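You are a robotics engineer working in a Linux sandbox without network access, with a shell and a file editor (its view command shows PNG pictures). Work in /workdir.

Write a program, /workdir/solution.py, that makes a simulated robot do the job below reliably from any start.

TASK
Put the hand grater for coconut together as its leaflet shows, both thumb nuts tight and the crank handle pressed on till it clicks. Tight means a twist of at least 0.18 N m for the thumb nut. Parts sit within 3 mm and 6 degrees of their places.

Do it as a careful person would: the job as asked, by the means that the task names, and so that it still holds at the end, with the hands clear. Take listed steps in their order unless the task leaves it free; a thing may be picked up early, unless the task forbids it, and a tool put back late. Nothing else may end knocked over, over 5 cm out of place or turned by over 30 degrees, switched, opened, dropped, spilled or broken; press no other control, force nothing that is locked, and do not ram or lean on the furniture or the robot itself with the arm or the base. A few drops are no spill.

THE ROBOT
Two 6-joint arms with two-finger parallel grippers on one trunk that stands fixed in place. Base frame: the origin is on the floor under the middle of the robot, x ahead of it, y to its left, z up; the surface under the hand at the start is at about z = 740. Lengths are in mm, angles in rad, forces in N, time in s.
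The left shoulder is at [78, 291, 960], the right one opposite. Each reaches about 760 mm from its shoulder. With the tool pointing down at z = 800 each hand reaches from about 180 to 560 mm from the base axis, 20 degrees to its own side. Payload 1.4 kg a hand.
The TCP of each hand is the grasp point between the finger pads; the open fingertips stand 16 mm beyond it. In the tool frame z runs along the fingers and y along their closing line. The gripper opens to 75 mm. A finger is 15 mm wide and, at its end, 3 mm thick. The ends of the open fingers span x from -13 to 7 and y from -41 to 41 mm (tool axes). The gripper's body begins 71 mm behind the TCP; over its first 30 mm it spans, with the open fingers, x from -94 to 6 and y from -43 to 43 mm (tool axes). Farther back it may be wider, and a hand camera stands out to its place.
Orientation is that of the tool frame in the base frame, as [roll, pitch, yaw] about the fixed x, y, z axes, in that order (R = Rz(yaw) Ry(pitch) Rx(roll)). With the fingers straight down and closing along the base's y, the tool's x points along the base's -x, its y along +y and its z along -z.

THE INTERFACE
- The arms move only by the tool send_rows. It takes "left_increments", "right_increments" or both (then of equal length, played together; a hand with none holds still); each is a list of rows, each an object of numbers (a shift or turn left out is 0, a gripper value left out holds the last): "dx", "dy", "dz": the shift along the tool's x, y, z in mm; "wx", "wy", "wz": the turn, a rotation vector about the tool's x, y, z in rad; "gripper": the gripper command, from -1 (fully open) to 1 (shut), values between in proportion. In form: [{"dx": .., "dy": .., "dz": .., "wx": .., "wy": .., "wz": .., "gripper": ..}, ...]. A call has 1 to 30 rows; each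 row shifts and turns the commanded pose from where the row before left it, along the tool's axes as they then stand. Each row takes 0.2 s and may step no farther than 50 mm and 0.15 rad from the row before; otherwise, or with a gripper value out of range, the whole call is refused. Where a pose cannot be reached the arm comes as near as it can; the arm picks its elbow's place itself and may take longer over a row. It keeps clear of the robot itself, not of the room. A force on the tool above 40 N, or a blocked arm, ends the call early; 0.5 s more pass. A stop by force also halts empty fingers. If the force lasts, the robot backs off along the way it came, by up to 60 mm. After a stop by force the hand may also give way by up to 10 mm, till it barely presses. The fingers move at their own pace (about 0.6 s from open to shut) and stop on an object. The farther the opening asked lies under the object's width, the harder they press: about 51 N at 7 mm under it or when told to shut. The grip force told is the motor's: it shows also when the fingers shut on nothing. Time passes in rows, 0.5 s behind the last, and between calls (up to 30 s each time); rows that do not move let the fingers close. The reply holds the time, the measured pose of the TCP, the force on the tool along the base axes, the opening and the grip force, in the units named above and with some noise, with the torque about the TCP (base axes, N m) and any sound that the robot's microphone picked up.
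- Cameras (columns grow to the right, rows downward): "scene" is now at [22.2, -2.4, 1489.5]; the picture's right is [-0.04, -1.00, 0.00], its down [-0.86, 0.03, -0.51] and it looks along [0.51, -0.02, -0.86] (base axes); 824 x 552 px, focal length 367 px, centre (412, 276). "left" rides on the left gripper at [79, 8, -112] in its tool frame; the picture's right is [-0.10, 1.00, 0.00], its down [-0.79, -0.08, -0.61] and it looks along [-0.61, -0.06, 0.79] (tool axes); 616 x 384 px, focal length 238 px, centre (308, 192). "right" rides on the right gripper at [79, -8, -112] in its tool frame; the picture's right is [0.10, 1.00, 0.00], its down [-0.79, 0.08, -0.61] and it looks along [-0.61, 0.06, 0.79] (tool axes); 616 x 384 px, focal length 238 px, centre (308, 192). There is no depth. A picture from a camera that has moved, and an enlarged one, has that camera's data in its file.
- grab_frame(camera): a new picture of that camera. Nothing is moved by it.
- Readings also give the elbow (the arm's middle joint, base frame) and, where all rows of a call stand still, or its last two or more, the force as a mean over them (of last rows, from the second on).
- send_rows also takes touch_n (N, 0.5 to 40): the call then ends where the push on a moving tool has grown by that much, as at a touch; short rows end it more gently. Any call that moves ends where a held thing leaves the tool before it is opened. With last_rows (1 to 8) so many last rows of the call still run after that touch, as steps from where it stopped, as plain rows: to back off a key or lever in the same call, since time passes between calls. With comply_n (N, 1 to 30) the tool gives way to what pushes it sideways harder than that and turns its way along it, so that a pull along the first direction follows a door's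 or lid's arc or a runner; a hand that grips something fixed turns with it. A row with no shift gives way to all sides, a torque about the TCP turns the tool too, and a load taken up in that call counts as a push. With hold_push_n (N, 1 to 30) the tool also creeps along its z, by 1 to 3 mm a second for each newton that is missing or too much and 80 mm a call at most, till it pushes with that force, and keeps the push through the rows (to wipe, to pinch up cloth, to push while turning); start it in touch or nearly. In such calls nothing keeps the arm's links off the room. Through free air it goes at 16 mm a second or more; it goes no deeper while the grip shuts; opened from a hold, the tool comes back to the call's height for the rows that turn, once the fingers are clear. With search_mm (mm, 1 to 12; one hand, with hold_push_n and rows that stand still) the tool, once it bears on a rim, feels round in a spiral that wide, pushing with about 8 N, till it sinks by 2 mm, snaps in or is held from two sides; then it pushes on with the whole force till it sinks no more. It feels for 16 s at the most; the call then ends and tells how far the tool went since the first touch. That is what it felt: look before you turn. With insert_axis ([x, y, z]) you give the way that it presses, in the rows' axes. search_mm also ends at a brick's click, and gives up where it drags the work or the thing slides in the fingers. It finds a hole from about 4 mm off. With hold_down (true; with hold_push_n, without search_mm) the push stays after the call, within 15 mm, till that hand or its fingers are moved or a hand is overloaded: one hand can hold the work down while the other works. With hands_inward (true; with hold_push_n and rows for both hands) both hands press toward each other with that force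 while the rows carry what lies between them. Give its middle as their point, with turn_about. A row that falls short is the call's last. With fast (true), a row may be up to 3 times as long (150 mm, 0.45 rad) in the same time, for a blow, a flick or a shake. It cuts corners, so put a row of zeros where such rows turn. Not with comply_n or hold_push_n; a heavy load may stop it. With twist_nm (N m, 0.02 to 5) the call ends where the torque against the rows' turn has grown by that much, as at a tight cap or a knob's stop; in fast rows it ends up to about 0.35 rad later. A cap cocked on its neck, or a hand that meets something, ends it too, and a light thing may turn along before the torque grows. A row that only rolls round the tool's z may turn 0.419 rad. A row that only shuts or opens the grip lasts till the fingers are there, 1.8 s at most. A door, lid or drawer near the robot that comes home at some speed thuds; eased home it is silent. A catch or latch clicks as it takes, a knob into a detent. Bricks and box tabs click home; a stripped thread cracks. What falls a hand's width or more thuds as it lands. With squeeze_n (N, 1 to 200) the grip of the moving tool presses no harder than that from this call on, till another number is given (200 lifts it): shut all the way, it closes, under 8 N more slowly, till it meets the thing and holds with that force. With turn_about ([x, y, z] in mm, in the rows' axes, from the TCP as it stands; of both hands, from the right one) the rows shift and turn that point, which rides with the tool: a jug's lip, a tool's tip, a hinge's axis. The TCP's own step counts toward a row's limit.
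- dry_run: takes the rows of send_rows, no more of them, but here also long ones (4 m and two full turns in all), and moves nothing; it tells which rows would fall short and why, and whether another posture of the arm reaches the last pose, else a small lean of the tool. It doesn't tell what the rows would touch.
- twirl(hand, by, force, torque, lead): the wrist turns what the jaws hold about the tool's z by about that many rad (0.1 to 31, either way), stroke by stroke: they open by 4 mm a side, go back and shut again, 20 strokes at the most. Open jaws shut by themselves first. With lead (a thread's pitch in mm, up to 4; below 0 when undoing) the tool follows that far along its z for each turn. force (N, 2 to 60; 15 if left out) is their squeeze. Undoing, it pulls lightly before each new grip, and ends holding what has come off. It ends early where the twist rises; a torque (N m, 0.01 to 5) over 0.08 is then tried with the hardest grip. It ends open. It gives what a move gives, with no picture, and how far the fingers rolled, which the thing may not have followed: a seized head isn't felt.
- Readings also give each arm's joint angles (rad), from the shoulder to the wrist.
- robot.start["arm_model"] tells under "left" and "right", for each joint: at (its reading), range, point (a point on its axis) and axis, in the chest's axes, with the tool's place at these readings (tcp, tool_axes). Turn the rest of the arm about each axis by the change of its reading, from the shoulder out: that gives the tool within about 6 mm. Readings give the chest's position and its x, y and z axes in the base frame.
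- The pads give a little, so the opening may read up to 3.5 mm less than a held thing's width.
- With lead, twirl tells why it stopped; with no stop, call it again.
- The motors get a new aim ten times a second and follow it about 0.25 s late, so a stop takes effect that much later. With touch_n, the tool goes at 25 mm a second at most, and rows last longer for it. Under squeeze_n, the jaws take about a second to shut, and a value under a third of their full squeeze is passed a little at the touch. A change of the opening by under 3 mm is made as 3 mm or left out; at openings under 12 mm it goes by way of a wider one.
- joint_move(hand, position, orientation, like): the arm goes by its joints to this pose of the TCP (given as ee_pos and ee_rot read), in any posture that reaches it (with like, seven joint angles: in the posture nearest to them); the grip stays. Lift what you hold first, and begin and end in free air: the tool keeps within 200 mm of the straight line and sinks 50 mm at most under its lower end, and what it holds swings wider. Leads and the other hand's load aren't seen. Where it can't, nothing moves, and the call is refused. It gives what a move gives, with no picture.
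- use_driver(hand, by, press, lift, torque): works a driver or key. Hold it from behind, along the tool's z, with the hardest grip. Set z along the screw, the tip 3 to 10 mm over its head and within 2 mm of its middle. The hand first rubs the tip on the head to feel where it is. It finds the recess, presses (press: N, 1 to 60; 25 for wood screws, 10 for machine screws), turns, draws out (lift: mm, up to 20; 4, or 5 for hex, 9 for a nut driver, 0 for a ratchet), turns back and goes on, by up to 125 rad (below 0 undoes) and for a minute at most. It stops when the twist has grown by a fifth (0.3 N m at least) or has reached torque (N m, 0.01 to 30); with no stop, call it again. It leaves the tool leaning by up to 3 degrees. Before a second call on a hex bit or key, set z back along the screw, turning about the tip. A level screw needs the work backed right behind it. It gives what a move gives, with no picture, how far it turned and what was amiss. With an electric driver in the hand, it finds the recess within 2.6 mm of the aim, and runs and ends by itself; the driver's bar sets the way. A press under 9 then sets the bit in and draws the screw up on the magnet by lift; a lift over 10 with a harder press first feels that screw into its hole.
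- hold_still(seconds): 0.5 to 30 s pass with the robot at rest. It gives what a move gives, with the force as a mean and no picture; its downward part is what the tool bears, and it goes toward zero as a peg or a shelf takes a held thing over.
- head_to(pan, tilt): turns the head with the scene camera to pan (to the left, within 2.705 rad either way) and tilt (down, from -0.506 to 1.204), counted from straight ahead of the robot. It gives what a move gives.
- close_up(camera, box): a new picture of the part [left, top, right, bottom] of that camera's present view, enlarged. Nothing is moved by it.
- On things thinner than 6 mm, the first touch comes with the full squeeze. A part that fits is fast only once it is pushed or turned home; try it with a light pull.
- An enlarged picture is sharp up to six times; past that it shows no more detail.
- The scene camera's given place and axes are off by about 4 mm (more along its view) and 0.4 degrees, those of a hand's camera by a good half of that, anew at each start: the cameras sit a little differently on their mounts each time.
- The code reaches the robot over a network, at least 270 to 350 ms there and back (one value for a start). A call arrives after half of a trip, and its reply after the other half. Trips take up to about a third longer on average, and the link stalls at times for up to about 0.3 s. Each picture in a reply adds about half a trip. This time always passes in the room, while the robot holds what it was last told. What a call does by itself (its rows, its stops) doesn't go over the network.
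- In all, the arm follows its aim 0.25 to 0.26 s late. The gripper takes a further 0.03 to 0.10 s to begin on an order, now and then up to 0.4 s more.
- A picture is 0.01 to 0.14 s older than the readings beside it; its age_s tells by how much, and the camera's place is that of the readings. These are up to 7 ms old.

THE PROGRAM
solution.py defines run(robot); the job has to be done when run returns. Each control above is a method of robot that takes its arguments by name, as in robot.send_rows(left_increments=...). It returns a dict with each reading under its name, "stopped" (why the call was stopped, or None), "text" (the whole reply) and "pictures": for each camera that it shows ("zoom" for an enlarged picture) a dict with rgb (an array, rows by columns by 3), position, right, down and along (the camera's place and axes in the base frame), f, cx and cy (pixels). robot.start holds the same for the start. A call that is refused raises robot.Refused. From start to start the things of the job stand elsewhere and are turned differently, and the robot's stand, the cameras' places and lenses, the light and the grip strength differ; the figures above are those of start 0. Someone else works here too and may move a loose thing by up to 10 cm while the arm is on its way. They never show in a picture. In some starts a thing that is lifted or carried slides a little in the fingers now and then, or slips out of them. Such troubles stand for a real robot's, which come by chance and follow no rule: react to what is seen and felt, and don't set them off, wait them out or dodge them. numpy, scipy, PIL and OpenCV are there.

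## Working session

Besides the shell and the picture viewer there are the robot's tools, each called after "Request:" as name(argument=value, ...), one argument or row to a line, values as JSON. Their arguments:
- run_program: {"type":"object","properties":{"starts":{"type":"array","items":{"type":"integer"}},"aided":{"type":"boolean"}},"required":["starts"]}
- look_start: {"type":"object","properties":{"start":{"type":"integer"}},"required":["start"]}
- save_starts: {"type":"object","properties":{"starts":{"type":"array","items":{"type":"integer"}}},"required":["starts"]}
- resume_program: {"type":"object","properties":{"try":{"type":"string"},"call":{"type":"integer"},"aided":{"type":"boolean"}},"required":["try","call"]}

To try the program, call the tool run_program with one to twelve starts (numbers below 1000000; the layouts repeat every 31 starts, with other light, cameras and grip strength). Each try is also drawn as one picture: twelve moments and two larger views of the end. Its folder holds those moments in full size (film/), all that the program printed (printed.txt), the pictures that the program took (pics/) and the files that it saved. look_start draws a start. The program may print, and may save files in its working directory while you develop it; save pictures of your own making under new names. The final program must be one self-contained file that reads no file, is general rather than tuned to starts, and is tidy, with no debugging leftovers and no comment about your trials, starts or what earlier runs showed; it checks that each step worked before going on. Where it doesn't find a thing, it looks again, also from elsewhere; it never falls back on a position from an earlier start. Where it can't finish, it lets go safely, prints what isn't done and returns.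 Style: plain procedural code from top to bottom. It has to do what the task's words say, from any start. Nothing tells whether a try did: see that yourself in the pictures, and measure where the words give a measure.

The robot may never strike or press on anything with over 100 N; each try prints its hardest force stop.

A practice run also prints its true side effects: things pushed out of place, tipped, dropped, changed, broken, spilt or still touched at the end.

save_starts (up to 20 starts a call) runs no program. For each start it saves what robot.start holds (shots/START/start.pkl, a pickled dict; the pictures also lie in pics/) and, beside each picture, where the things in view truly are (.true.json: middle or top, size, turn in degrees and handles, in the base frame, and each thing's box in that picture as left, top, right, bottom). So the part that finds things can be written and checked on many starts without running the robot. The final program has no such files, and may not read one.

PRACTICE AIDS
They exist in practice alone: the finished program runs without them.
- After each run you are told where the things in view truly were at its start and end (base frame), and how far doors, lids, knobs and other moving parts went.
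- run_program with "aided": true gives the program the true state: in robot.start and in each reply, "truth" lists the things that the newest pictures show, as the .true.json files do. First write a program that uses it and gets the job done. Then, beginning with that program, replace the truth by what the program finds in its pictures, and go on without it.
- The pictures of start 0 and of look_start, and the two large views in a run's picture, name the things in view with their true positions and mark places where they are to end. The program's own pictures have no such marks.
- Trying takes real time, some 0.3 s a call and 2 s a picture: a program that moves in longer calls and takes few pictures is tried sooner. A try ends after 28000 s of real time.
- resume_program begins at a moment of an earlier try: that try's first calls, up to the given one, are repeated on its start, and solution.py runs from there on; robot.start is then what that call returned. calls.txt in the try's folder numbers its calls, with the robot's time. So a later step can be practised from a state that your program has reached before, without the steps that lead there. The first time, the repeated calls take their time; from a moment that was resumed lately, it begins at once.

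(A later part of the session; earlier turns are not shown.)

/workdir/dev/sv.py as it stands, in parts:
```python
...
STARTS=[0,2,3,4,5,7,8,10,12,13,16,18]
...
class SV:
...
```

```bash
cd /workdir; cat src/m5_motion.py
```

```text
# ---------------------------------------------------------------- keeping clear

CELL, CORNER, CELLS = 10., np.array([0., -900.]), (100, 180)
PLATFORM = Bag(front=178., side=495., top=845.)


def cell_of(P):
    index = np.clip((P[..., :2] - CORNER) // CELL, 0, np.array(CELLS) - 1).astype(int)
    return index[..., 0], index[..., 1]


def other(hand):
    return HANDS[1 - HANDS.index(hand)]


def held_by(hand):
    return next((name for name, part in now.parts.items() if part.on == hand), None)


def obstacles(skip=()):
    """The parts that stand about, as shapes with their poses."""
    return [(part.shape, where(name)) for name, part in now.parts.items() if name not in skip and part.on not in HANDS]


def room_over_clutter(P):
    """How far points stay over the table, the other things on it and the robot's own platform."""
    platform = np.max([P[:, 0] - PLATFORM.front, np.abs(P[:, 1]) - PLATFORM.side, P[:, 2] - PLATFORM.top], 0)
    return min((P[:, 2] - now.ground[cell_of(P)]).min(), platform.min())


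def room_for(body, T, things, far=25., lift=0.):
    """How much room, up to far, a body at T has to the things and, if it were lifted, to what lies below."""
    P = apply(T, body.dots)
    room, low, high = min(far, room_over_clutter(P + UP * lift)), P.min(0) - far, P.max(0) + far
    for thing, S in things:
        Q = apply(S, thing.dots)
        Q = Q[((Q > low) & (Q < high)).all(1)]
        if len(Q) and room > 0:
            room = min(room, clearance(body.solids, apply(inv(T), Q), room).min(),
                       clearance(thing.solids, apply(inv(S), P), room).min())
    return room


def hand_room(T, opening, things):
    return room_for(gripper_shape(round(opening / 2) * 2), T, things)


# ---------------------------------------------------------------- moving
#
# The program keeps the joint angles that each arm was last ordered to. The joints are springs, so an order
# beyond a touch gives a known push. They also stick, so a fine move ends with a small shake that dies away.

SHAKE = np.outer([0, 1.35, -1.15, .95, -.75, .55, -.35, .15, 0], [.6, 1, -1, 1, 1, 1]) * DEG


def call(name, **args):
    try:
        reply = getattr(now.robot, name)(**args)
    except now.robot.Refused as why:
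        raise Trouble(f'{name} was refused: {why}')
    if 'left_ee_pos' in reply:
        now.reply, now.read = reply, {hand: read_pose(reply, hand) for hand in HANDS}
        now.heard += str(reply.get('heard', ''))
    return reply


def opening_of(hand):
    return now.reply[hand + '_gripper_width']


def grip_value(opening):
    return float(np.clip(1 - opening / 37.6, -1, 1))


def as_row(T):
    return dict(zip(('dx', 'dy', 'dz', 'wx', 'wy', 'wz'), map(float, untwist(T))))


def order_for(hand, T, push=None):
    """The order that brings the tool truly to T, where it pushes with that force."""
    base, errors = arm_errors(hand)
    T = inv(base) @ T
    return joints(T) - errors - now.sag[hand].by + (0 if push is None else wind_up(T, push))


def paced(orders, step=40., turn=.13):
    """Evenly paced orders along a line of them, without its first."""
    poses = [chain(q) for q in orders]
    cost = np.cumsum([0] + [max(d / step, a / turn) + 1e-9 for d, a in map(gap, poses, poses[1:])])
    marks = np.linspace(0, cost[-1], int(cost[-1]) + 2)[1:]
    return list(np.transpose([np.interp(marks, cost, column) for column in np.transpose(orders)]))


def straight(hand, order, step):
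    """Orders that take the tool from the last order to a new one on a straight line."""
    A, B = chain(now.order[hand]), chain(order)
    way = untwist(inv(A) @ B)
    return paced([now.order[hand]] + [joints(A @ twist(way * s)) for s in (.25, .5, .75)] + [order], step)


def play(hand, orders, opening=None, ends_by=None, **options):
    """Send one row for each order. Tells whether that was ended by the kind of stop that is expected."""
    for first in range(0, len(orders), 30):
        line = [now.order[hand]] + [np.clip(q, JOINT_LOW + .008, JOINT_HIGH - .008) for q in orders[first:first + 30]]
        rows = [as_row(inv(chain(a)) @ chain(b)) for a, b in zip(line, line[1:])]
        if opening is not None and first == 0:
            rows[0]['gripper'] = grip_value(opening)
        reply = call('send_rows', **{hand + '_increments': rows}, **options)
        now.order[hand] = line[-1]
        if reply['stopped'] or 'out of reach' in reply['text']:
            now.order[hand] = read_joints(hand)
            if ends_by and ends_by in (reply['stopped'] or ''):
                return True
            raise Trouble(f"the {hand} arm stopped: {reply['stopped'] or 'out of reach'}")
    return False


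def slide(hand, T, push=None, step=25.):
    play(hand, straight(hand, order_for(hand, T, push), step))


def ease(hand, T, push=None, step=25., shake=1.):
    """Go straight to a true pose and shake the joints' friction out there."""
    order = order_for(hand, T, push)
    play(hand, straight(hand, order, step)[:-1] + list(order + SHAKE * shake))


def ease_in_air(hand, T, step=25.):
    """As ease, where nothing is touched: what the joints then lack of their order is their sag."""
    ease(hand, T, step=step)
    sag, order = now.sag[hand], now.order[hand]
    sag.by = sag.by + (read_joints(hand) - order - sag.by) * min(1, .5 + 1.5 * norm(order - sag.at))
    sag.at = order


def set_grip(hand, opening, **options):
    call('send_rows', **{hand + '_increments': [{'gripper': grip_value(opening)}]}, **options)
    if opening == 0 or abs(opening_of(hand) - opening) > 3:
        call('hold_still', seconds=.5)


def route(hand, goal, opening):
    """Legs of true poses from here to the goal that keep clear of everything: direct, or over the top."""
    base, errors = arm_errors(hand)
    things, load, start = obstacles(), held_by(hand), tool(hand)

    def room(T):
        free = hand_room(T, opening, things)
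        return min(free, room_for(now.parts[load].shape, T @ relative(load), things)) if load else free

    def angles(T):
        q = joints(inv(base) @ T)
        slack = np.array([.03, .03, .25, .03, .03, .03])
        return np.clip(q, JOINT_LOW + np.maximum(errors, 0) + slack, JOINT_HIGH + np.minimum(errors, 0) - slack)

    ends = [(T[:3, 3], room(T)) for T in (start, goal)]
    first, last = joints(inv(base) @ start), joints(inv(base) @ goal)
    top = max(start[2, 3], goal[2, 3])
    for height, inward in [(None, 0)] + [(top + h, back) for h in (0, 30, 60, 100, 150, 200) for back in (0, 70, 150)]:
        stops = [first, last]
        if height is not None:
            for T in (start, goal):
                toward = unit((base[:3, 3] - T[:3, 3]) * (1, 1, 0))
                stops.insert(-1, angles(shifted(T, UP * (height - T[2, 3]) + toward * inward)))
        legs = [[base @ chain(q) for q in np.linspace(a, b, int(np.abs(b - a).max() / .04) + 2)]
                for a, b in zip(stops, stops[1:]) if np.abs(b - a).max() > 1e-3]
        if all(room(T) >= min(20, *[free - 2 + .15 * norm(T[:3, 3] - p) for p, free in ends]) for leg in legs for T in leg):
            return legs
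    raise Trouble(f'no free way for the {hand} hand')


def travel(hand, goal, opening=None):
    """Take the hand to a true pose along a free way, and open it meanwhile if told."""
    orders = [now.order[hand]]
    for leg in route(hand, goal, max(opening or 0, opening_of(hand))):
        orders += paced([orders[-1]] + [order_for(hand, T) for T in leg[1:]])
        orders.append(orders[-1])
    play(hand, orders[1:] or orders, opening)


# ---------------------------------------------------------------- looking

def photo(hand, P=None):
    """A view from a hand camera, enlarged round the points P if they leave room for that."""
    if P is not None:
        wide = now.lens[hand]
        size = wide.centre * 2
        u = project(wide, apply(inv(camera(hand)), P))
        low, high = np.clip(u.min(0) - 18, 0, size), np.clip(u.max(0) + 18, 0, size * (1, .78))
        half = size / 2 * max(.33, ((high - low) / size).max())
        if half[0] < .4 * size[0]:
            middle = np.clip((low + high) / 2, half, size - half)
            box_px = [int(v) for v in np.r_[middle - half, middle + half]]
            return as_view(hand, call('close_up', camera=hand, box=box_px)['pictures']['zoom'])
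    return as_view(hand, call('grab_frame', camera=hand)['pictures'][hand])


def leeway(name):
    """How a part may have shifted unnoticed."""
    on = now.parts[name].on
    if on == 'table':
        return [flat_spread(where(name), 4, .06)]
    return [grip_spread(relative(name), 1.5, .04), grip_spread(relative(name), 5, .15)] if on in HANDS else [spread(2.5, .03)]


def look(hand, *names, at=None):
    """Measure the named parts, and the others in view with them. Tells whether all named ones were found."""
    if at is None and names:
        at = np.concatenate([apply(where(n), now.parts[n].shape.corners) for n in names])
    view = photo(hand, at)
    order = sorted(now.parts, key=lambda n: (n != 'frame', -np.ptp(now.parts[n].shape.corners, axis=0).prod()))
    if held_by(hand):
        doubt_more(held_by(hand), grip_spread(relative(held_by(hand)), .15, .004))
    now.fits = {n: measure(view, n, leeway(n) if n in names else ()) for n in order if now.parts[n].on != other(hand)}
    now.view = view
    return all(now.fits[n] and now.fits[n].good for n in names)


def must_see(hand, *names, at=None):
    if not look(hand, *names, at=at):
        raise Trouble(f"the {hand} camera does not find the {' and '.join(names)}")
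```

```bash
cd /workdir; cat src/m6_plan.py src/m7_handle.py
```

```text
# ---------------------------------------------------------------- choosing hands and grips

def grips_at(point, closing, width, opening, tilts=range(-60, 61, 10), down=(0, 0, -1), cost=0., beyond=0.):
    """Grips that close on a point of a part along a line, either way round, tilted about that line."""
    found = []
    for y in (np.array(closing, float), -np.array(closing, float)):
        for tilt in tilts:
            z = rot(y * tilt * DEG) @ down
            found.append(Bag(T=axes(np.cross(y, z), y, z, point) @ pose((2, 0, -beyond)), width=width, opening=opening,
                             cost=cost + (tilt / 60) ** 2))
    return found


def spins(axis, step):
    return [pose(w=np.array(axis) * a * DEG) for a in range(0, 360, step)]


def spun(grips, turns):
    return [Bag(**{**vars(grip), 'T': S @ grip.T}) for S in turns for grip in grips]


HALF_TURNS = spins(UP, 180)
GRIPS = dict(
    pan=spun(sum([grips_at((x, 63.7, 29), (0, 1, 0), 2.6, 16, tilts=range(-40, 41, 10), cost=abs(x) / 80) for x in (0, 22, -22)]
                 + [grips_at((46.7, y, 27), (1, 0, 0), 2.6, 16, cost=.5) for y in (0, 46, -46)], []), HALF_TURNS),
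    block=spun(grips_at((0, 14, 33), (1, 0, 0), 23, 44), HALF_TURNS),
    roller=spun(grips_at((2, 0, 0), (0, 1, 0), 46, 70, tilts=range(-45, 46, 15)), spins((1, 0, 0), 15)),
    hopper=grips_at((0, 0, 36), (0, 1, 0), 56, 75) + grips_at((0, 0, 36), (1, 0, 0), 66, 75, cost=.3),
    nut=spun(grips_at((0, 0, 21), (0, 1, 0), 26, 48, tilts=range(-45, 46, 15)), spins(UP, 15)[:12]),
    crank=grips_at((21.7, 0, -28), (1, 0, 0), 6.6, 26, down=(0, -1, 0), beyond=7, tilts=range(-40, 41, 10))
    + grips_at((21.7, 0, -28), (1, 0, 0), 6.6, 26, down=(0, 1, 0), beyond=7, tilts=range(-40, 41, 10)),
    pusher=spun(grips_at((0, 0, 73), (0, 1, 0), 30, 54, tilts=range(-60, 61, 15)), spins(UP, 15)[:12]),
    frame=spun(sum([grips_at((60, y, 104), (1, 0, 0), 16, 40) for y in (-45, 45)], []), HALF_TURNS))
AHEAD = 45.


def backed(T, d):
    return T @ pose((0, 0, -d))


def pick_poses(T):
    """The poses that a pick with the tool at T goes through."""
    return [T, backed(T, AHEAD / 2), backed(T, AHEAD), shifted(T, UP * 35)]


def strain(hand, stacks, push=None):
    """A cost for how near the joints come to their limits in these poses; endless if too near."""
    room = np.min([joint_room(hand, T, push) for T in stacks], 0)
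    return np.where(room > .04, 1.5 * np.exp(-room / .12), np.inf)


def crowding(poses, opening, things):
    """A cost for how near the gripper comes to things in these poses; endless if too near."""
    least = np.inf
    for T in poses:
        least = min(least, hand_room(T, opening, things))
        if least < 1.5:
            return np.inf
    return 1.5 * np.exp(-least / 3)


def put_poses(goal, grip):
    T = goal.T @ grip.T
    return [T, shifted(T, goal.above / 2), backed(T, 30)]


def take_costs(hand, take):
    """What it costs in strain and lean to pick with the tool at each of a stack of poses."""
    near = apply(take, np.array([(109., 0, -96), (109, 0, -139), (-98, 0, -215), (-97, 0, -53)]))
    blocked = (near[..., 2] < np.where(near[..., 0] < PLATFORM.front + 15, PLATFORM.top + 10, TABLE + 5)).any(-1)
    return np.where(blocked, np.inf, strain(hand, pick_poses(take)) + 1 + take[..., 2, 2])


def put_costs(grips, goals, hands):
    """What it costs in strain and lean to put a part down: for each hand, goal and grip."""
    put = np.array([goal.T for goal in goals])[:, None] @ np.array([grip.T for grip in grips])
    above = np.array([goal.above for goal in goals])[:, None]
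    costs = np.array([strain(hand, [put, shifted(put, above), backed(put, 30)]) for hand in hands])
    if goals[0].push:
        costs += [strain(hand, [put], -unit(above) * goals[0].push) for hand in hands]
    return costs + 1 + put[..., 2, 2] + [grip.cost for grip in grips] + np.array([[goal.cost] for goal in goals])


def choose(name, goals, start=None, hands=HANDS, grips=None, patience=300):
    """The best hand, grip and goal to take a part from its pose to one of the goals, or None."""
    grips, things, best = grips or GRIPS[kind_of(name)], obstacles([name]), None
    if not goals:
        return None
    start = where(name) if start is None else start
    take = start @ np.array([grip.T for grip in grips])
    costs = put_costs(grips, goals, hands) + np.array([take_costs(hand, take) for hand in hands])[:, None]
    at_start, checks = {}, 0
    for index in np.argsort(costs, axis=None):
        h, k, g = np.unravel_index(index, costs.shape)
        if costs[h, k, g] >= (best.cost - .15 if best else np.inf) or checks > patience:
            break
        if g not in at_start:
            at_start[g] = crowding(pick_poses(take[g])[:3], grips[g].opening, things + [(now.parts[name].shape, start)])
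        cost = costs[h, k, g] + at_start[g]
        if cost < (best.cost if best else np.inf):
            checks += 1
            cost += crowding(put_poses(goals[k], grips[g]), grips[g].width + 10, things)
            if cost < (best.cost if best else np.inf):
                best = Bag(hand=hands[h], grip=grips[g], goal=goals[k], cost=cost)
    return best


def goal_on(on, T, above, cost=0., push=0.):
    """A place for a part on the frame or the table, and where it is brought first, in that carrier's axes."""
    S = where(on)
    return Bag(on=on, pose=T, T=S @ T, above=S[:3, :3] @ above, way=-unit(np.array(above, float)), far=norm(above),
               cost=cost, push=push)


def footprint(body, T, grow=0):
    """The cells under a body at T."""
    cells = np.zeros(CELLS, np.uint8)
    corners = (apply(T, body.corners)[:, 1::-1] - CORNER[::-1]) / CELL - .5
    cv2.fillConvexPoly(cells, cv2.convexHull(np.int32(corners * 16)), 1, shift=4)
    return cv2.dilate(cells, np.ones((2 * grow + 1,) * 2)) > 0


def elbow_room(things):
    """For each cell, how far off the table's edge, the clutter and the things are."""
    free = now.table & (now.ground <= TABLE) & ~np.any([footprint(*thing) for thing in things] + [~now.table], 0)
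    return cv2.distanceTransform(np.uint8(free), cv2.DIST_L2, 5) * CELL


def spots(name, start, keep_clear=False):
    """Free places on the table for a part that stands as at start."""
    body, found = now.parts[name].shape, []
    room = np.where(keep_clear, 0, elbow_room(obstacles([name])))
    middle = apply(start, body.corners.mean(0)) * (1, 1, 0)
    places = np.stack(np.meshgrid(np.arange(200, 700, 25), np.arange(-700, 701, 25), [0]), -1).reshape(-1, 3)
    places = places[(room[cell_of(places)] > 30) & (np.hypot(places[:, 0] - 60, np.abs(places[:, 1]) - 300) < 560)]
    for turn in spins(UP, 30):
        T = turn @ shifted(start, -middle)
        least = room[cell_of(apply(T, body.dots[::3]) + places[:, None])].min(1)
        found += [goal_on('table', shifted(T, p), UP * 30, 3 * np.exp(-free / 20) + norm(p - middle) / 500)
                  for p, free in zip(places, least) if free >= 25]
    return found


def relay(name, goals, keep_clear=False):
    """A plan that sets a part down where it can be taken anew for one of the goals, or None."""
    grips, things = GRIPS[kind_of(name)], obstacles([name])
    G, places = np.array([grip.T for grip in grips]), spots(name, where(name), keep_clear)
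    if not places or not goals:
        return None
    ends = put_costs(grips, goals, HANDS)
    for h, g in zip(*np.nonzero(np.isfinite(ends.min(1)))):
        k = ends[h, :, g].argmin()
        ends[h, :, g] += crowding(put_poses(goals[k], grips[g]), grips[g].width + 10, things)
    ends = ends.min(1)
    useful = np.argsort(ends.min(0))[:24]
    take = np.array([place.T for place in places])[:, None] @ G[useful]
    again = np.min([take_costs(hand, take) + ends[h, useful] for h, hand in enumerate(HANDS)], (0, 2))
    for place, cost in zip(places, again):
        place.cost += cost
    places = sorted((place for place in places if place.cost < np.inf), key=lambda place: place.cost)
    for _ in range(12):
        plan = choose(name, places[:150] + places[150::1 + len(places) // 150])
        if not plan or choose(name, goals, start=plan.goal.T):
            return plan
        places = [place for place in places if gap(place.T, plan.goal.T) @ np.array([1, 80]) > 60]
    return None


# ---------------------------------------------------------------- picking up and letting go

def park(hand):
    """Draw a hand back to its own side."""
    side = 1 if hand == 'left' else -1
    goal = ARM_BASE[hand] @ chain([side * .9, -.1, 1.75, 1.4, 0, 0])
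    if gap(tool(hand), goal)[0] > 60:
        travel(hand, goal)


def reach_for(hand, name, grip):
    """Bring the open fingers round a part, looking at it on the way."""
    park(other(hand))
    travel(hand, backed(where(name) @ grip.T, AHEAD), grip.opening)
    must_see(hand, name)
    ease_in_air(hand, backed(where(name) @ grip.T, AHEAD / 2))
    must_see(hand, name)
    ease(hand, where(name) @ grip.T, step=12., shake=.8)


def pick(hand, name, grip):
    reach_for(hand, name, grip)
    T = twist(untwist(inv(tool(hand)) @ where(name) @ grip.T) * (1, 0, 1, 0, 1, 0)) @ inv(grip.T)
    set_grip(hand, 0, squeeze_n=200)
    if not -4.5 < opening_of(hand) - grip.width < 3:
        set_grip(hand, grip.opening)
        slide(hand, backed(tool(hand), AHEAD))
        raise Trouble(f'the fingers did not close well on the {name}')
    note(name, hand, T, grip_spread(T, 1.5, .035))
    slide(hand, shifted(tool(hand), UP * 35), step=15.)
    must_see(hand, name)


def let_go(hand, on, width, doubt=spread(1.5, .03)):
    """Stop pushing, open the fingers and draw back; the part is then noted on the table or the frame."""
    name, T = held_by(hand), tool(hand)
    note(name, on, inv(where(on)) @ where(name), doubt)
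    slide(hand, T)
    set_grip(hand, width + 10)
    slide(hand, backed(T, 30), step=10.)


def aim(hand, goal, shift=0):
    """The tool's pose that brings its part to the goal, which is told on the frame or the table."""
    return shifted(where(goal.on) @ goal.pose, shift) @ inv(relative(held_by(hand)))


def miss(name, goal):
    """Where a part is, in the axes of its goal's carrier: its shift from the goal and its turn."""
    T = inv(where(goal.on)) @ where(name)
    return T[:3, 3] - goal.pose[:3, 3], rotvec(T[:3, :3] @ goal.pose[:3, :3].T)


def put_down(hand, goal, width):
    """Set the held part down on the table."""
    name = held_by(hand)
    travel(hand, aim(hand, goal, goal.above))
    must_see(hand, name)
    ease_in_air(hand, aim(hand, goal, UP * 8), step=12.)
    must_see(hand, name)
    ease(hand, aim(hand, goal), -UP * 2.5, step=6.)
    look(hand, name)
    let_go(hand, 'table', width)
    T = shifted(goal.pose, (where(name)[:3, 3] - goal.pose[:3, 3]) * (1, 1, 0))
    note(name, 'table', T, flat_spread(T, 2.5, .04))
    must_see(hand, name)


def fetch(name, goals):
    """Pick a part up for one of the goals. Where no grip suits both ends, set it down elsewhere first."""
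    for _ in range(3):
        plan = choose(name, goals())
        if plan:
            say('PLAN', name, plan.hand, plan.cost, untwist(plan.grip.T), untwist(plan.goal.pose))
            pick(plan.hand, name, plan.grip)
            return plan
        plan = relay(name, goals())
        if not plan:
            break
        say('RELAY', name, plan.hand, plan.cost, level(plan.goal.T))
        pick(plan.hand, name, plan.grip)
        put_down(plan.hand, plan.goal, plan.grip.width)
    raise Trouble(f'no grip takes the {name} to its place')


# ---------------------------------------------------------------- putting a part into a fit

def toward(goal):
    return where(goal.on)[:3, :3] @ goal.way


def left_to_go(name, goal):
    return -miss(name, goal)[0] @ goal.way


def mouth_of(name, goal):
    """How far before its goal a part begins to come near what is there."""
    things = [(now.parts[n].shape, where(n)) for n in now.parts if n == 'frame' or now.parts[n].on == 'frame']
    T = where(goal.on) @ goal.pose
    return next((back for back in np.arange(goal.far, 0, -1.)
                 if room_for(now.parts[name].shape, shifted(T, -toward(goal) * back), things, 6.) < 4.5), 0)


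def line_up(hand, goal, back, mm, deg):
    """Hold the part that far before its goal, and look and correct till it is in line."""
    name = held_by(hand)
    for tries in range(7):
        ease_in_air(hand, aim(hand, goal, -toward(goal) * back), step=15.)
        must_see(hand, name, goal.on)
        off, turned = miss(name, goal)
        say('line up', off, turned / DEG)
        if max(norm(np.cross(off, goal.way)) / mm, norm(turned) / (deg * DEG)) < 1 + .15 * tries:
            break


def advance(hand, goal, back, push):
    """Ease the part on till it is that far before its goal, pushing so hard. Tells by how much it fell short."""
    name = held_by(hand)
    ease(hand, aim(hand, goal, -toward(goal) * back), toward(goal) * push, step=8.)
    doubt_more(name, grip_spread(relative(name), .3, .012))
    must_see(hand, name, goal.on)
    say('advance', back, push, miss(name, goal)[0], miss(name, goal)[1] / DEG)
    return left_to_go(name, goal) - back


def put_in(hand, goal, mm, deg, pushes=(1.5, 3, 5, 8), near=1.2):
    """Carry the held part to a fit and put it in; where it catches, draw it back and line it up anew."""
    name = held_by(hand)
    travel(hand, aim(hand, goal, goal.above))
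    ease_in_air(hand, aim(hand, goal, goal.above))
    must_see(hand, name, goal.on)
    mouth = mouth_of(name, goal)
    say('mouth', mouth)
    for _ in range(9):
        line_up(hand, goal, mouth, mm, deg)
        stops = np.arange(mouth - 10, 4, -25)
        if all(any(advance(hand, goal, back, push) < 3 for push in (0, 2.5)) for back in stops):
            if any(advance(hand, goal, 0, push) < near for push in pushes):
                return
        slide(hand, shifted(tool(hand), toward(goal) * (left_to_go(name, goal) - mouth - 2)), step=10.)
    raise Trouble(f'the {name} does not go in')
```

```bash
cd /workdir; cat src/m8_steps.py
```

```text
# ---------------------------------------------------------------- the catch pan

def pan_goals():
    """The gripper is too wide for the walls, so the pan is set down short, if need be with its far end raised."""
    goals = [goal_on('frame', S @ pose((0, -72, 22.5), (pitch * DEG, 0, 0)) @ pose((0, 72 - short, 0)) @ turn,
                     S[:3, :3] @ (0, -45, 120), pitch / 25 + short / 100)
             for S in HALF_TURNS for turn in HALF_TURNS for short in (30, 36, 44, 53) for pitch in (0, 8, 15)]
    others = obstacles(['pan', 'frame'])
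    return [goal for goal in goals if room_for(SHAPES['pan'], goal.T, others) > 3]


def nudge_plan():
    """A hand and a pose, on the pan, in which shut fingers press on its floor between the frame's walls."""
    things, best = obstacles(['pan']), None
    ends = [where('pan'), where('frame') @ pan_home()]
    for y in (0, 15, -15, 30, -30):
        for tip in grips_at((0, y, 0), (1, 0, 0), 0, 0, tilts=range(-45, 46, 5), beyond=16, cost=abs(y) / 60):
            tip.T = shifted(tip.T, UP * (3 - apply(tip.T, gripper_shape(0).corners)[:, 2].min()))
            for hand in HANDS:
                cost = tip.cost + strain(hand, [S @ T for S in ends for T in (tip.T, backed(tip.T, 50))])
                if cost < (best.cost if best else np.inf):
                    cost += sum(crowding([shifted(S @ tip.T, UP * 8), backed(S @ tip.T, 50)], 0, things + [(SHAPES['pan'], S)])
                                for S in ends)
                    if cost < (best.cost if best else np.inf):
                        best = Bag(hand=hand, T=tip.T, cost=cost)
    return best


def pan_home():
    return pose((0, 0, 18)) @ HALF_TURNS[int(relative('pan')[0, 0] < 0)]


def note_pan(shift, mm, ridge):
    """Note the pan anew, shifted on the frame: with one end on the ridge at that side (1 or -1), or flat (0)."""
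    T = inv(where('frame')) @ shifted(where('pan'), shift)
    y = ridge * max(ridge * T[1, 3], 2.5) if ridge else np.clip(T[1, 3], -2, 2)
    tilt = 4.5 / (132 - min(abs(y), 60)) * ridge
    T = pose((T[0, 3], y, 18 + 65 * abs(tilt)), (tilt, 0, 0)) @ pose(w=(0, 0, np.arctan2(T[1, 0], T[0, 0])))
    note('pan', 'frame', T, spread((min(mm, 2.5), mm if ridge else 1.5, .2), (.003, .003, .025)))


def pan_ridge():
    """The side at which the pan is seen to lie on a ridge, or 0."""
    lean = relative('pan')[1, 2]
    return -np.sign(lean) * (abs(lean) > .55 * DEG)


def nudge_pan(force=3.5):
    """Press on the pan's floor, draw the pan off the ridge and up to the other one, then to the middle."""
    plan, home = nudge_plan(), goal_on('frame', pan_home(), UP)
    hand = plan.hand
    say('nudge', hand, plan.cost, untwist(plan.T))
    park(other(hand))

    def tip():
        return where('frame') @ shifted(home.pose, miss('pan', home)[0]) @ plan.T

    def way_home():
        return where('frame')[:3, :3] @ (miss('pan', home)[0] * (-1, -1, 0))

    travel(hand, backed(tip(), 50), 0)
    must_see(hand, 'pan', 'frame')
    ease_in_air(hand, shifted(tip(), UP * 8), step=15.)
    must_see(hand, 'pan', 'frame')
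    ease(hand, tip(), -UP * force, step=5.)
    look(hand, 'pan', 'frame')
    turned, friction = tool(hand)[:3, :3].T, 2.
    for _ in range(12):
        way, ridge, before = way_home(), pan_ridge(), tool(hand)[:3, 3]
        say('pan', rel('pan'), 'friction', friction, 'tip', (inv(where('pan')) @ tool(hand))[:3, 3])
        if norm(way) < 1. and not ridge:
            break
        last = ridge and norm(way) < 22
        step = way - where('frame')[:3, 1] * ridge * 9 if last else way * min(1, 25 / norm(way), 1 - 8 * abs(ridge) / norm(way))
        ease(hand, axes(*turned, before + step), unit(step) * friction - UP * force, step=5.)
        moved = (tool(hand)[:3, 3] - before) * (1, 1, 0)
        note_pan(moved, 1 + .3 * norm(moved), 0 if last else ridge)
        look(hand, 'pan', 'frame')
        if not last:
            friction = np.clip(friction + np.clip(.25 * (step - way + way_home()) @ unit(step), -.6, .6), 0, 4)
    here = axes(*turned, tool(hand)[:3, 3])
    ease(hand, here, shake=.7)
    slide(hand, shifted(here, UP * 20), step=8.)
    note_pan(0, 1.5, pan_ridge())
    must_see(hand, 'pan', 'frame')
    say('pan', rel('pan'))
    slide(hand, backed(tip(), 50))


def pan_is_home():
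    off, turned = miss('pan', goal_on('frame', pan_home(), UP))
    return norm(off[:2]) < 2.2 and abs(turned[2]) < 4 * DEG and not pan_ridge()


def fit_pan():
    if now.parts['pan'].on != 'frame':
        plan = fetch('pan', pan_goals)
        put_in(plan.hand, plan.goal, 1.2, 1., near=2.5)
        let_go(plan.hand, 'frame', plan.grip.width)
        note_pan(0, 2.5, np.sign(relative('pan')[1, 3]))
        must_see(plan.hand, 'pan', 'frame')
    nudge_pan()
    if not pan_is_home():
        raise Trouble('the pan is not in the middle')


# ---------------------------------------------------------------- blocks, roller, hopper and pusher

def seat(name, goals, mm, deg):
    """Put a part in from above, let it go and see that it stays there."""
    plan = fetch(name, goals)
    put_in(plan.hand, plan.goal, mm, deg)
    let_go(plan.hand, 'frame', plan.grip.width)
    must_see(plan.hand, name, 'frame')
    off, turned = miss(name, plan.goal)
    say('seated', name, off, turned / DEG)
    if abs(off[2]) > 2.:
        raise Trouble(f'the {name} is not down in its place')


def free_sides(kind):
    """The ends of the frame that still lack a block, or a nut, as half turns."""
    taken = [np.sign(relative(n)[0, 3]) for n, part in now.parts.items() if kind_of(n) == kind and part.on == 'frame']
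    return [S for S in HALF_TURNS if np.sign(S[0, 0]) not in taken]


def block_goals():
    return [goal_on('frame', S @ pose((60, 0, 82)) @ turn, UP * 68) for S in free_sides('block') for turn in HALF_TURNS]


def roller_goals():
    """The long end goes to a side at which the crank can be pressed on."""
    goals = []
    for S in HALF_TURNS:
        cost = min(crank_cost(S), 20)
        goals += [goal_on('frame', S @ pose((0, 0, 100)) @ turn, UP * 62, cost) for turn in spins((1, 0, 0), 15)]
    return [goal for goal in goals if goal.cost < min(g.cost for g in goals) + 3]


def hopper_goals():
    return [goal_on('frame', S @ pose((0, 0, 128)), UP * 40) for S in HALF_TURNS]


def pusher_goals():
    return [goal_on('hopper', S @ pose((0, 0, 4)), UP * 66) for S in HALF_TURNS]


# ---------------------------------------------------------------- the thumb nuts

NUT_LOOSE, NUT_TIGHT, PITCH = 137., 130.4, 1.


def nut_goals():
    return [goal_on('frame', S @ pose((60, 55, NUT_LOOSE)) @ turn, UP * 30) for S in free_sides('nut') for turn in spins(UP, 15)]


def stroke_plan(stud, things):
    """The hand, the grip and the arc of angles with which a nut at the pose stud is turned fastest, or None."""
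    best, angles = None, np.arange(0, 720, 5)
    turns = stud @ np.array(spins(UP, 5))
    for tilt in range(-70, 31, 10):
        grip = grips_at((0, 0, 22.5), (0, 1, 0), 26.8, 42, tilts=[tilt], beyond=7)[0]
        T, clear = turns @ grip.T, {}
        for hand in HANDS:
            good = strain(hand, [T, shifted(T, UP * 8), backed(T, 25)]) < .95
            if best and good.sum() * 5 <= best.worth:
                continue
            for k in np.flatnonzero(good):
                if k not in clear:
                    clear[k] = hand_room(T[k], grip.opening, things) > 3
                good[k] = clear[k]
            run = 0
            for angle, fine in zip(angles, np.tile(good, 2)):
                run = run + 5 if fine else 0
                worth = min(run - 5, 150) * (1 - abs(tilt) / 250)
                if worth > (best.worth if best else 15):
                    best = Bag(hand=hand, grip=grip, first=angle, last=angle - min(run - 5, 150), worth=worth)
    return best


def tighten(name):
    """Turn a nut down its stud stroke by stroke, till it is seen to be seated and withstands a firm twist."""
    place = relative(name)[:3, 3]
    place = np.array([60 * np.sign(place[0]), 55 * np.sign(place[0]), np.clip(place[2], NUT_TIGHT, NUT_LOOSE)])
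    note(name, 'frame', pose(place), spread((.5, .5, 1.5), .005))
    plan = stroke_plan(where('frame') @ pose((*place[:2], NUT_TIGHT)), obstacles([name]))
    if not plan:
        raise Trouble(f'no hand can turn the {name}')
    say('STROKES', plan.hand, plan.first, plan.last, untwist(plan.grip.T))
    hand = plan.hand

    def at(angle):
        return where('frame') @ pose(relative(name)[:3, 3], UP * angle * DEG) @ plan.grip.T

    def arc(start, end, step, push=None):
        count = int(abs(end - start) / step) + 2
        return [now.order[hand]] + [order_for(hand, at(angle), push) for angle in np.linspace(start, end, count)[1:29]]

    park(other(hand))
    travel(hand, backed(at(plan.first), 25), plan.grip.opening)
    must_see(hand, name, 'frame')
    turned, unseen, resisted, stuck = 0., np.inf, False, 0
    while turned < 12 * 360 and stuck < 5:
        if unseen > 280 or resisted:
            ease_in_air(hand, at(plan.first), step=12.)
            doubt_more('frame', flat_spread(where('frame'), 1.5, .015))
            must_see(hand, name, 'frame')
            unseen = 0
        final = resisted and relative(name)[2, 3] < NUT_TIGHT + 3
        if final:
            resisted = play(hand, arc(plan.first, max(plan.last, plan.first - 55), 2.), 0, 'torque', twist_nm=.4, squeeze_n=35)
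        else:
            stroke = arc(plan.first, plan.last, 8., -UP * 1.5 * (relative(name)[2, 3] > NUT_LOOSE - 1.5))
            resisted = play(hand, stroke, 0, 'torque', twist_nm=.25, squeeze_n=20)
        if abs(opening_of(hand) - plan.grip.width) > 4:
            raise Trouble(f'the fingers did not close well on the {name}')
        R = where('frame')[:3, :3].T @ tool(hand)[:3, :3] @ plan.grip.T[:3, :3].T
        by = (plan.first - np.arctan2(R[1, 0], R[0, 0]) / DEG + 30) % 360 - 30
        if resisted: say('stroke', round(turned), round(by), final, resisted, rel(name)[2], now.reply[hand + '_torque'])
        if final and resisted:
            set_grip(hand, plan.grip.opening)
            return slide(hand, backed(tool(hand), 25), step=10.)
        turned, unseen, stuck = turned + by, unseen + by, stuck + 1 if by < 10 else 0
        now.parts[name].pose[2, 3] -= min(PITCH * by / 360, relative(name)[2, 3] - NUT_TIGHT)
        doubt_more(name, spread((0, 0, by / 150), 0))
        play(hand, arc(plan.first - by, plan.first, 8.), plan.grip.opening)
    raise Trouble(f'the {name} does not get tight')


def fit_nut(name):
    if now.parts[name].on != 'frame':
        plan = fetch(name, nut_goals)
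        put_in(plan.hand, plan.goal, .8, 1.5, pushes=(1, 2, 3), near=2.5)
        let_go(plan.hand, 'frame', plan.grip.width)
    tighten(name)


# ---------------------------------------------------------------- the crank

def crank_goals(S=None):
    """The crank slides freely up to here; S is the half turn that leads to the roller's long end."""
    S = HALF_TURNS[int(relative('roller')[0, 0] < 0)] if S is None else S
    goals = [goal_on('frame', S @ pose((88, 0, 100)) @ turn, S[:3, :3] @ (40, 0, 0), (1 - turn[2, 2]) / 3, push=25.)
             for turn in spins((1, 0, 0), 15)]
    others = obstacles(['crank', 'frame', 'roller', 'hopper'])
    return [goal for goal in goals if min(room_for(SHAPES['crank'], shifted(goal.T, goal.above * k), others) for k in (0, 1)) > 4]


def crank_cost(S):
    """What it will cost to press the crank on at that end of the frame."""
    goals, grips = crank_goals(S), GRIPS['crank']
    things = [(SHAPES['frame'], where('frame')), (SHAPES['hopper'], where('frame') @ pose((0, 0, 128)))]
    costs = put_costs(grips, goals, HANDS).min(0)
    for k, g in zip(*np.unravel_index(np.argsort(costs, axis=None)[:40], costs.shape)):
        cost = costs[k, g] + crowding(put_poses(goals[k], grips[g]), grips[g].width + 10, things)
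        if cost < np.inf:
            return cost + (0 if choose('crank', goals) else 1)
    return np.inf


def press_home(hand, goal):
    """Press the held crank on in short pushes, each firmer than the last, till it clicks."""
    now.heard = ''
    for force in (22, 23.5, 25, 27, 29):
        rest, firm, peak = [order_for(hand, aim(hand, goal), toward(goal) * f) for f in (2, 16, force)]
        rise = paced([now.order[hand], firm], 20.) + [firm] + paced([firm, peak], 20.) + [peak] * 2
        play(hand, rise + paced([peak, rest], 30.), ends_by='blocked')
        say('pressed', force, now.heard)
        if 'snap' in now.heard or 'click' in now.heard:
            return
        doubt_more('frame', flat_spread(where('frame'), 3, .01))
        doubt_more('crank', grip_spread(relative('crank'), 1, .02))
        must_see(hand, 'crank', 'frame')
    raise Trouble('the crank does not click')


def fit_crank():
    plan = fetch('crank', crank_goals)
    put_in(plan.hand, plan.goal, 1., 1., pushes=(3, 6), near=2.5)
    press_home(plan.hand, plan.goal)
    doubt_more('frame', flat_spread(where('frame'), 2, .01))
    look(plan.hand, 'crank', 'frame')
    let_go(plan.hand, 'frame', plan.grip.width)
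```

```bash
cd /workdir; cat dev/lib.py dev/tools.py dev/sv.py dev/exp.py dev/offline.py dev/d.sh tmp/s2.py; cat solution.py
```

```text
"""dev loader: exec the modules into the caller's globals"""
import glob,sys,pickle,json,time
sys.path.insert(0,'/workdir/dev')
def source(upto='z'):
    return [(f,open(f).read()) for f in sorted(glob.glob('/workdir/src/m*.py')) if f.split('/')[-1][:len(upto)]<=upto]
def load(g,upto='z'):
    for f,s in source(upto): exec(compile(s,f,'exec'),g)
    exec(compile(open('/workdir/dev/tools.py').read(),'/workdir/dev/tools.py','exec'),g)
import pickle,json,time,os
from sheet import sheet
np.set_printoptions(precision=2,suppress=True,linewidth=200)
TRUE_NAMES={'grater frame':'frame','catch pan':'pan','bearing block':'block','pinned roller':'roller','feed hopper':'hopper','wooden pusher':'pusher','crank handle':'crank','thumb nut':'nut'}
def truth_poses(things):
    out={};cnt={}
    for t in things:
        k=TRUE_NAMES.get(t['name'])
        if not k or 'centre' not in t: continue
        n=k
        if k in('block','nut'): cnt[k]=cnt.get(k,0)+1; n=f'{k} {cnt[k]}'
        x,y,z=t['centre']; a=t['yaw']*DEG
        if k=='roller': T=pose((x,y,763),(0,0,a+np.pi/2))@pose((-15,0,0))
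        elif k=='crank': T=pose((x,y,753.5),(0,0,a-np.pi/2))@pose(w=(88*DEG,0,0))@pose((-34.5,0,27))
        else: T=pose((x,y,740),(0,0,a))
        out[n]=T
    return out
def overlay(view,names=None,scale=1,poses=None):
    im=cv2.resize(view.rgb,None,fx=scale,fy=scale,interpolation=cv2.INTER_CUBIC).copy()
    for n in names or now.parts:
        T=poses[n] if poses else inv(camera(view.hand))@where(n)
        p=edge_points(view,SHAPES[kind_of(n)],T,covers_in(view,n),spacing=3/scale)
        for x,y in (p.u+.5)*scale-.5: im[int(round(y)),int(round(x))]=(0,255,255)
    return im

def say(*a):
    open('dbg.txt','a').write(f"[{DEV.n}|{now.reply.get('time',0) if hasattr(now,'reply') else 0:.0f}] "+' '.join(str(x) for x in a)+'\n')
DEV=Bag(n=0,log=[],views=0,aided=True)
def brief(r,h):
    return f"pos {np.array(r[h+'_ee_pos'])} F {np.array(r[h+'_ft_force'])} M {np.array(r[h+'_torque'])} w {r[h+'_gripper_width']} g {r[h+'_grasp_force']}"
def wrap_dev():
    g=globals(); call0=g['call']; look0=g['look']
    def call_(name,**a):
        try: r=call0(name,**a)
        except Trouble as e: say('REFUSED',e); raise
        finally: DEV.n+=1
        hs=[h for h in HANDS if h+'_increments' in a or a.get('hand')==h]
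        if name not in('grab_frame','close_up'):
            extra=[l for l in r['text'].split('\n') if not any(l.startswith(k) for k in ('left_','right_','time','chest','head'))]
            say(name,{k:(len(v) if k.endswith('increments') else v) for k,v in a.items()},*[brief(r,h) for h in hs if h+'_ee_pos' in r],'STOP '+r['stopped'] if r.get('stopped') else '',*extra)
        if r.get('truth') and DEV.aided and hasattr(now,'ground'): ground_from_truth(r['truth'],True)
        DEV.log.append(dict(n=DEV.n,name=name,args=a,reply={k:v for k,v in r.items() if k!='pictures'}))
        return r
    def look_(hand,*names,**k):
        C0=tool(hand); t=time.time(); ok=look0(hand,*names,**k); d=gap(C0,tool(hand))
        say(f'look {hand} {names} ok={bool(ok)} f={now.view.f:.0f} {time.time()-t:.1f}s corr {d[0]:.1f}mm {d[1]/DEG:.2f}deg',*[f"{n[:3]}{n[-1] if ' ' in n else ''} {f.count}/{f.quality*100:.0f}/{f.painted*100:.0f}/{f.surprise:.1f}"+('' if f.good else '!') for n,f in now.fits.items() if f])
        keep_view(now.view)
        return ok
    g['call']=call_; g['look']=look_
def keep_view(v):
    os.makedirs('ov',exist_ok=True); cv2.imwrite(f'ov/{DEV.n:04d}.jpg',overlay(v)[...,::-1],[1,90])
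    pickle.dump(dict(hand=v.hand,rgb=v.rgb,f=v.f,centre=v.centre,read=v.read,opening=opening_of(v.hand),C=camera(v.hand),mount=mount(v.hand),parts={n:(p.on,where(n)) for n,p in now.parts.items()},
        good={n:bool(f and f.good) for n,f in getattr(now,'fits',{}).items()}),open(f'ov/{DEV.n:04d}.pkl','wb'))
def checkpoint(tag=''):
    d={k:v for k,v in vars(now).items() if k not in('robot','view','fits','reply')}
    d['parts']={n:{k:v for k,v in vars(p).items() if k!='shape'} for n,p in now.parts.items()}
    d['reply']={k:v for k,v in now.reply.items() if k not in('pictures',)}
    pickle.dump((d,DEV.n),open(f'ck{DEV.n}.pkl','wb')); say('CHECKPOINT',DEV.n,tag)
def restore(robot,path):
    d,DEV.n=pickle.load(open(path,'rb')); vars(now).update(d); now.robot=robot
    now.parts={n:Bag(shape=SHAPES[kind_of(n)],**p) for n,p in d['parts'].items()}
    if 'left_ee_pos' in robot.start: now.reply=robot.start; now.read={h:read_pose(robot.start,h) for h in HANDS}
def from_truth(things):
    for n,T in truth_poses(things).items(): note(n,'table',T,flat_spread(T,1,.015) if n not in('crank','roller') else spread(2,.05))
def rel(n,on='frame'):
    d=untwist(inv(where(on))@where(n)); return np.r_[d[:3],d[3:]/DEG]
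def err(h,T):
    S=tool(h); return np.r_[S[:3,3]-T[:3,3],rotvec(S[:3,:3]@T[:3,:3].T)/DEG]

def ground_from_truth(things,keep=False):
    g=now.ground if keep else np.full(CELLS,TABLE); X,Y=np.meshgrid(*[CORNER[i]+CELL*(np.arange(CELLS[i])+.5) for i in (0,1)],indexing='ij')
    for t in things:
        if t['name'] in TRUE_NAMES or 'size' not in t or 'centre' not in t or t['foot_top_z'][0]<700: continue
        a=t['yaw']*DEG; dx,dy=X-t['centre'][0],Y-t['centre'][1]; u,v=dx*np.cos(a)+dy*np.sin(a),-dx*np.sin(a)+dy*np.cos(a)
        m=(np.abs(u)<t['size'][0]/2+10)&(np.abs(v)<t['size'][1]/2+10); g[m]=np.maximum(g[m],t['foot_top_z'][1])
    now.ground=g
    if not keep: crude_table()
def aided_begin(robot):
    begin(robot); things=robot.start['truth']; from_truth(things); ground_from_truth(things)
def tell_truth():
    for e in DEV.log[::-1]:
        if e['reply'].get('truth'):
            th=e['reply']['truth']; F=[t for t in th if t['name']=='grater frame']
            if not F: continue
            F=F[0]; S=inv(pose((*F['centre'][:2],740),(0,0,F['yaw']*DEG)))
            say('TRUTH frame',F['centre'],F['yaw'],*[f"| {TRUE_NAMES[t['name']]} {apply(S,t['centre'])} y{t['yaw']-F['yaw']:.0f} t{t['tilt']}" for t in th if t['name'] in TRUE_NAMES and 'centre' in t and t is not F and norm(apply(S,t['centre'])[:2])<150 and t['centre'][2]>768]); return
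def crude_table():
    now.table=np.zeros(CELLS,np.uint8); P=np.concatenate([apply(where(n),p.shape.corners) for n,p in now.parts.items()]+[[[240,-700,0],[700,-700,0]]])
    cv2.fillConvexPoly(now.table,cv2.convexHull(np.int32((P[:,1::-1]-CORNER[::-1])/CELL)),1); now.table=now.table>0
def level(T): return np.r_[T[:2, 3], np.arctan2(T[1, 0], T[0, 0])]
def truth_of(name,zmin=800):
    for e in DEV.log[::-1]:
        th=e['reply'].get('truth') or []
        for t in th:
            if t['name']==name and t['centre'][2]>zmin: return t['centre'],t['yaw'],t['tilt']
def sounds(): return [l for l in now.reply['text'].split('\n') if not any(l.startswith(k) for k in ('left_','right_','time','chest','head','left joints','right joints'))]
"""offline survey data: SV(k) -> robot replaying run 031"""
exec(open('/workdir/dev/offline.py').read())
STARTS=[0,2,3,4,5,7,8,10,12,13,16,18]
def dec(p): return {**p,'rgb':cv2.imdecode(p['rgb'],1)[...,::-1].copy()}
class SV:
    Refused=ValueError
    def __init__(s,k):
        s.start,s.data=pickle.load(open(f'/workdir/runs/031_start{k}/survey.pkl','rb')); s.n=0
        s.things=list({(t['name'],tuple(t.get('centre',()))):t for th in [s.start['truth']]+[e['reply'].get('truth') or [] for e in s.data] for t in th}.values())
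        s.true=truth_poses(s.things)
    def go(s,hand,i):
        s.e=next(e for e in s.data if e['hand']==hand and e['view']==i); r=s.e['reply']
        now.reply,now.read=r,{h:read_pose(r,h) for h in HANDS}; s.mosaic=None
    def grab_frame(s,camera): s.n+=1; return {**s.e['reply'],'pictures':{camera:dec(s.e['wide'])}}
    def close_up(s,camera,box):
        s.n+=1
        if s.mosaic is None: t=[dec(p)['rgb'] for p in s.e['tiles']]; s.mosaic=np.vstack([np.hstack(t[:2]),np.hstack(t[2:])])
        w=s.e['wide']; k=616/(box[2]-box[0]); rgb=cv2.resize(s.mosaic[2*box[1]:2*box[3],2*box[0]:2*box[2]],(616,round((box[3]-box[1])*k)),interpolation=cv2.INTER_CUBIC if k>2 else cv2.INTER_AREA)
        return {**s.e['reply'],'pictures':{'zoom':dict(rgb=rgb,f=w['f']*k,cx=(w['cx']-box[0])*k,cy=(w['cy']-box[1])*k)}}
import sys,traceback; sys.path.insert(0,'/workdir/dev')
import lib; lib.load(globals()); wrap_dev()
def guarded(f,robot):
    try: f(robot)
    except Exception: say(traceback.format_exc()); print(traceback.format_exc()[-90:])
    finally: pickle.dump(DEV.log,open('log.pkl','wb'))
def show(p): say('PLAN',p.hand,f'cost {p.cost:.2f}','grip',untwist(p.grip.T),'goal',untwist(p.goal.pose))
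import sys; sys.path.insert(0,'/workdir/dev'); import lib; lib.load(globals())
import glob
def things_of(s):
    th={}
    for f in glob.glob(f'/workdir/shots/{s}/pics/*.true.json'):
        for t in json.load(open(f))['things']: th[(t['name'],tuple(t.get('centre',())))]=t
    return list(th.values())
class Fake:
    Refused=ValueError
    def __init__(s,k): s.start=pickle.load(open(f'/workdir/shots/{k}/start.pkl','rb'))
def setup(k):
    begin(Fake(k)); th=things_of(k); from_truth(th); ground_from_truth(th)
def label_image(view):
    """paint index per pixel by painter's order; -1 none"""
    lab=np.full(view.rgb.shape[:2],-1,np.int16); items=[]
    for n,p in now.parts.items():
        T=inv(camera(view.hand))@where(n)
        for s in p.shape.solids:
            C=apply(T,s.corners)
            if C[:,2].min()>20: items.append((norm(C.mean(0)),C,PAINTS.index(s.paint)+10*NAMES.index(n)))
    for s in view.gripper[0]: items.append((0,apply(view.gripper[1],s.corners),-2))
    for d,C,k in sorted(items,key=lambda i:-i[0]): cv2.fillConvexPoly(lab,cv2.convexHull(np.int32(np.clip(project(view,C),-5000,5000)*8)),int(k),shift=3)
    return lab
#!/bin/bash
# usage: d.sh RUN [from-call] [max lines] [keep-pattern] : compact debug log (default: only say() lines and failed looks)
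r=${1%%.*}; s=${1#*.}; [ "$s" = "$1" ] && s="*"; f=$(ls -d runs/$(printf %03d $r)_start$s | head -1)/dbg.txt
sed -E "s/ (left|right) joints allow.*//; s/send_rows \{'(left|right)_increments': ([0-9]+)/rows \1 \2/; s/ +/ /g; s/\[ /[/g; s/ \]/]/g" $f | awk -F'[][|]' -v n=${2:-0} '($2=="" || $2+0>=n || $0 !~ /^\[/)' | grep -E "${4:-.}" | { if [ -z "$4" ]; then grep -vE "\] (rows .*g [0-9.-]+ ?$|hold_still \{[^}]*\} ?$|look .*ok=True)"; else cat; fi; } | cut -c1-220 | head -${3:-50}
exec(open('/workdir/dev/sv.py').read())
r=SV(int(sys.argv[1])); print(r.data[0]['wide']['f'],[(p['f'],p['cx'],p['cy'],dec(p)['rgb'].shape) for p in r.data[0]['tiles']])
E=sorted(r.data,key=lambda e:(e['hand'],e['view']))
ims=[cv2.resize(dec(e['wide'])['rgb'],None,fx=.8,fy=.8,interpolation=cv2.INTER_AREA) for e in E]
sheet(ims,'/workdir/tmp/a.png',3,[e['hand'][0]+str(e['view']) for e in E])
exec(open('/workdir/dev/exp.py').read())
VIEWS=[(25,.1,1.55,1.44,0,0),(30,.35,1.3,1.44,0,1.65),(-20,.35,1.3,1.44,0,-1.65),(-20,.45,1.2,1.44,0,0),(25,.35,1.3,1.44,0,-1.65),(-25,.35,1.3,1.44,0,1.65)]
def main(robot):
    begin(robot); DEV.aided=False; now.ground=np.full(CELLS,TABLE); out=[]
    def enc(rgb): return cv2.imencode('.jpg',rgb[...,::-1],[1,97,cv2.IMWRITE_JPEG_SAMPLING_FACTOR,cv2.IMWRITE_JPEG_SAMPLING_FACTOR_444])[1]
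    for h in HANDS:
        park(other(h)); s=1 if h=='right' else -1
        for i in (3,0,1,5,2,4) if h=='right' else (0,1,5,3,2,4):
            c=VIEWS[i]; travel(h,ARM_BASE[h]@chain([s*c[0]*DEG,*c[1:4],s*c[4],s*c[5]]),0)
            r=call('grab_frame',camera=h); p=r['pictures'][h]; e=dict(hand=h,view=i,reply={k:v for k,v in r.items() if k!='pictures'},wide={**p,'rgb':enc(p['rgb'])},tiles=[])
            for y in (0,192):
                for x in (0,308):
                    p=call('close_up',camera=h,box=[x,y,x+308,y+192])['pictures']['zoom']; e['tiles'].append({**p,'rgb':enc(p['rgb'])})
            out.append(e); pickle.dump((robot.start,out),open('survey.pkl','wb'))
def run(robot): guarded(main,robot)
```

```bash
cd /workdir; python tmp/s2.py 3; python - <<'E'
exec(open('/workdir/dev/sv.py').read())
for k in STARTS:
    r=SV(k)
    print(k,[(t['name'],np.round(t['centre'][:2]).astype(int).tolist(),round(t['foot_top_z'][1]-740)) for t in r.things if t['name'] not in TRUE_NAMES and 'centre' in t and 'foot_top_z' in t and 700<t['foot_top_z'][0]<800][:12] if k in (3,7) else len(r.things), len(r.true))
E
```

```text
238.5 [(477.0, 616.0, 384.0, (384, 616, 3)), (477.0, 0.0, 384.0, (384, 616, 3)), (477.0, 616.0, 0.0, (384, 616, 3)), (477.0, 0.0, 0.0, (384, 616, 3))]
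0 19 10
2 19 10
3 [('coconut milk brick', [393, -470], 36), ('pandan paste box', [488, -465], 34), ('flour box', [413, -560], 40), ('label feeder', [629, -460], 75)] 10
4 16 10
5 20 10
7 [('grater leaflet', [812, 227], 265), ('coconut milk brick', [681, -267], 36), ('flour box', [759, -316], 40), ('pandan paste box', [745, -196], 34)] 10
8 18 10
10 18 10
12 26 10
13 19 10
16 23 10
18 23 10
```

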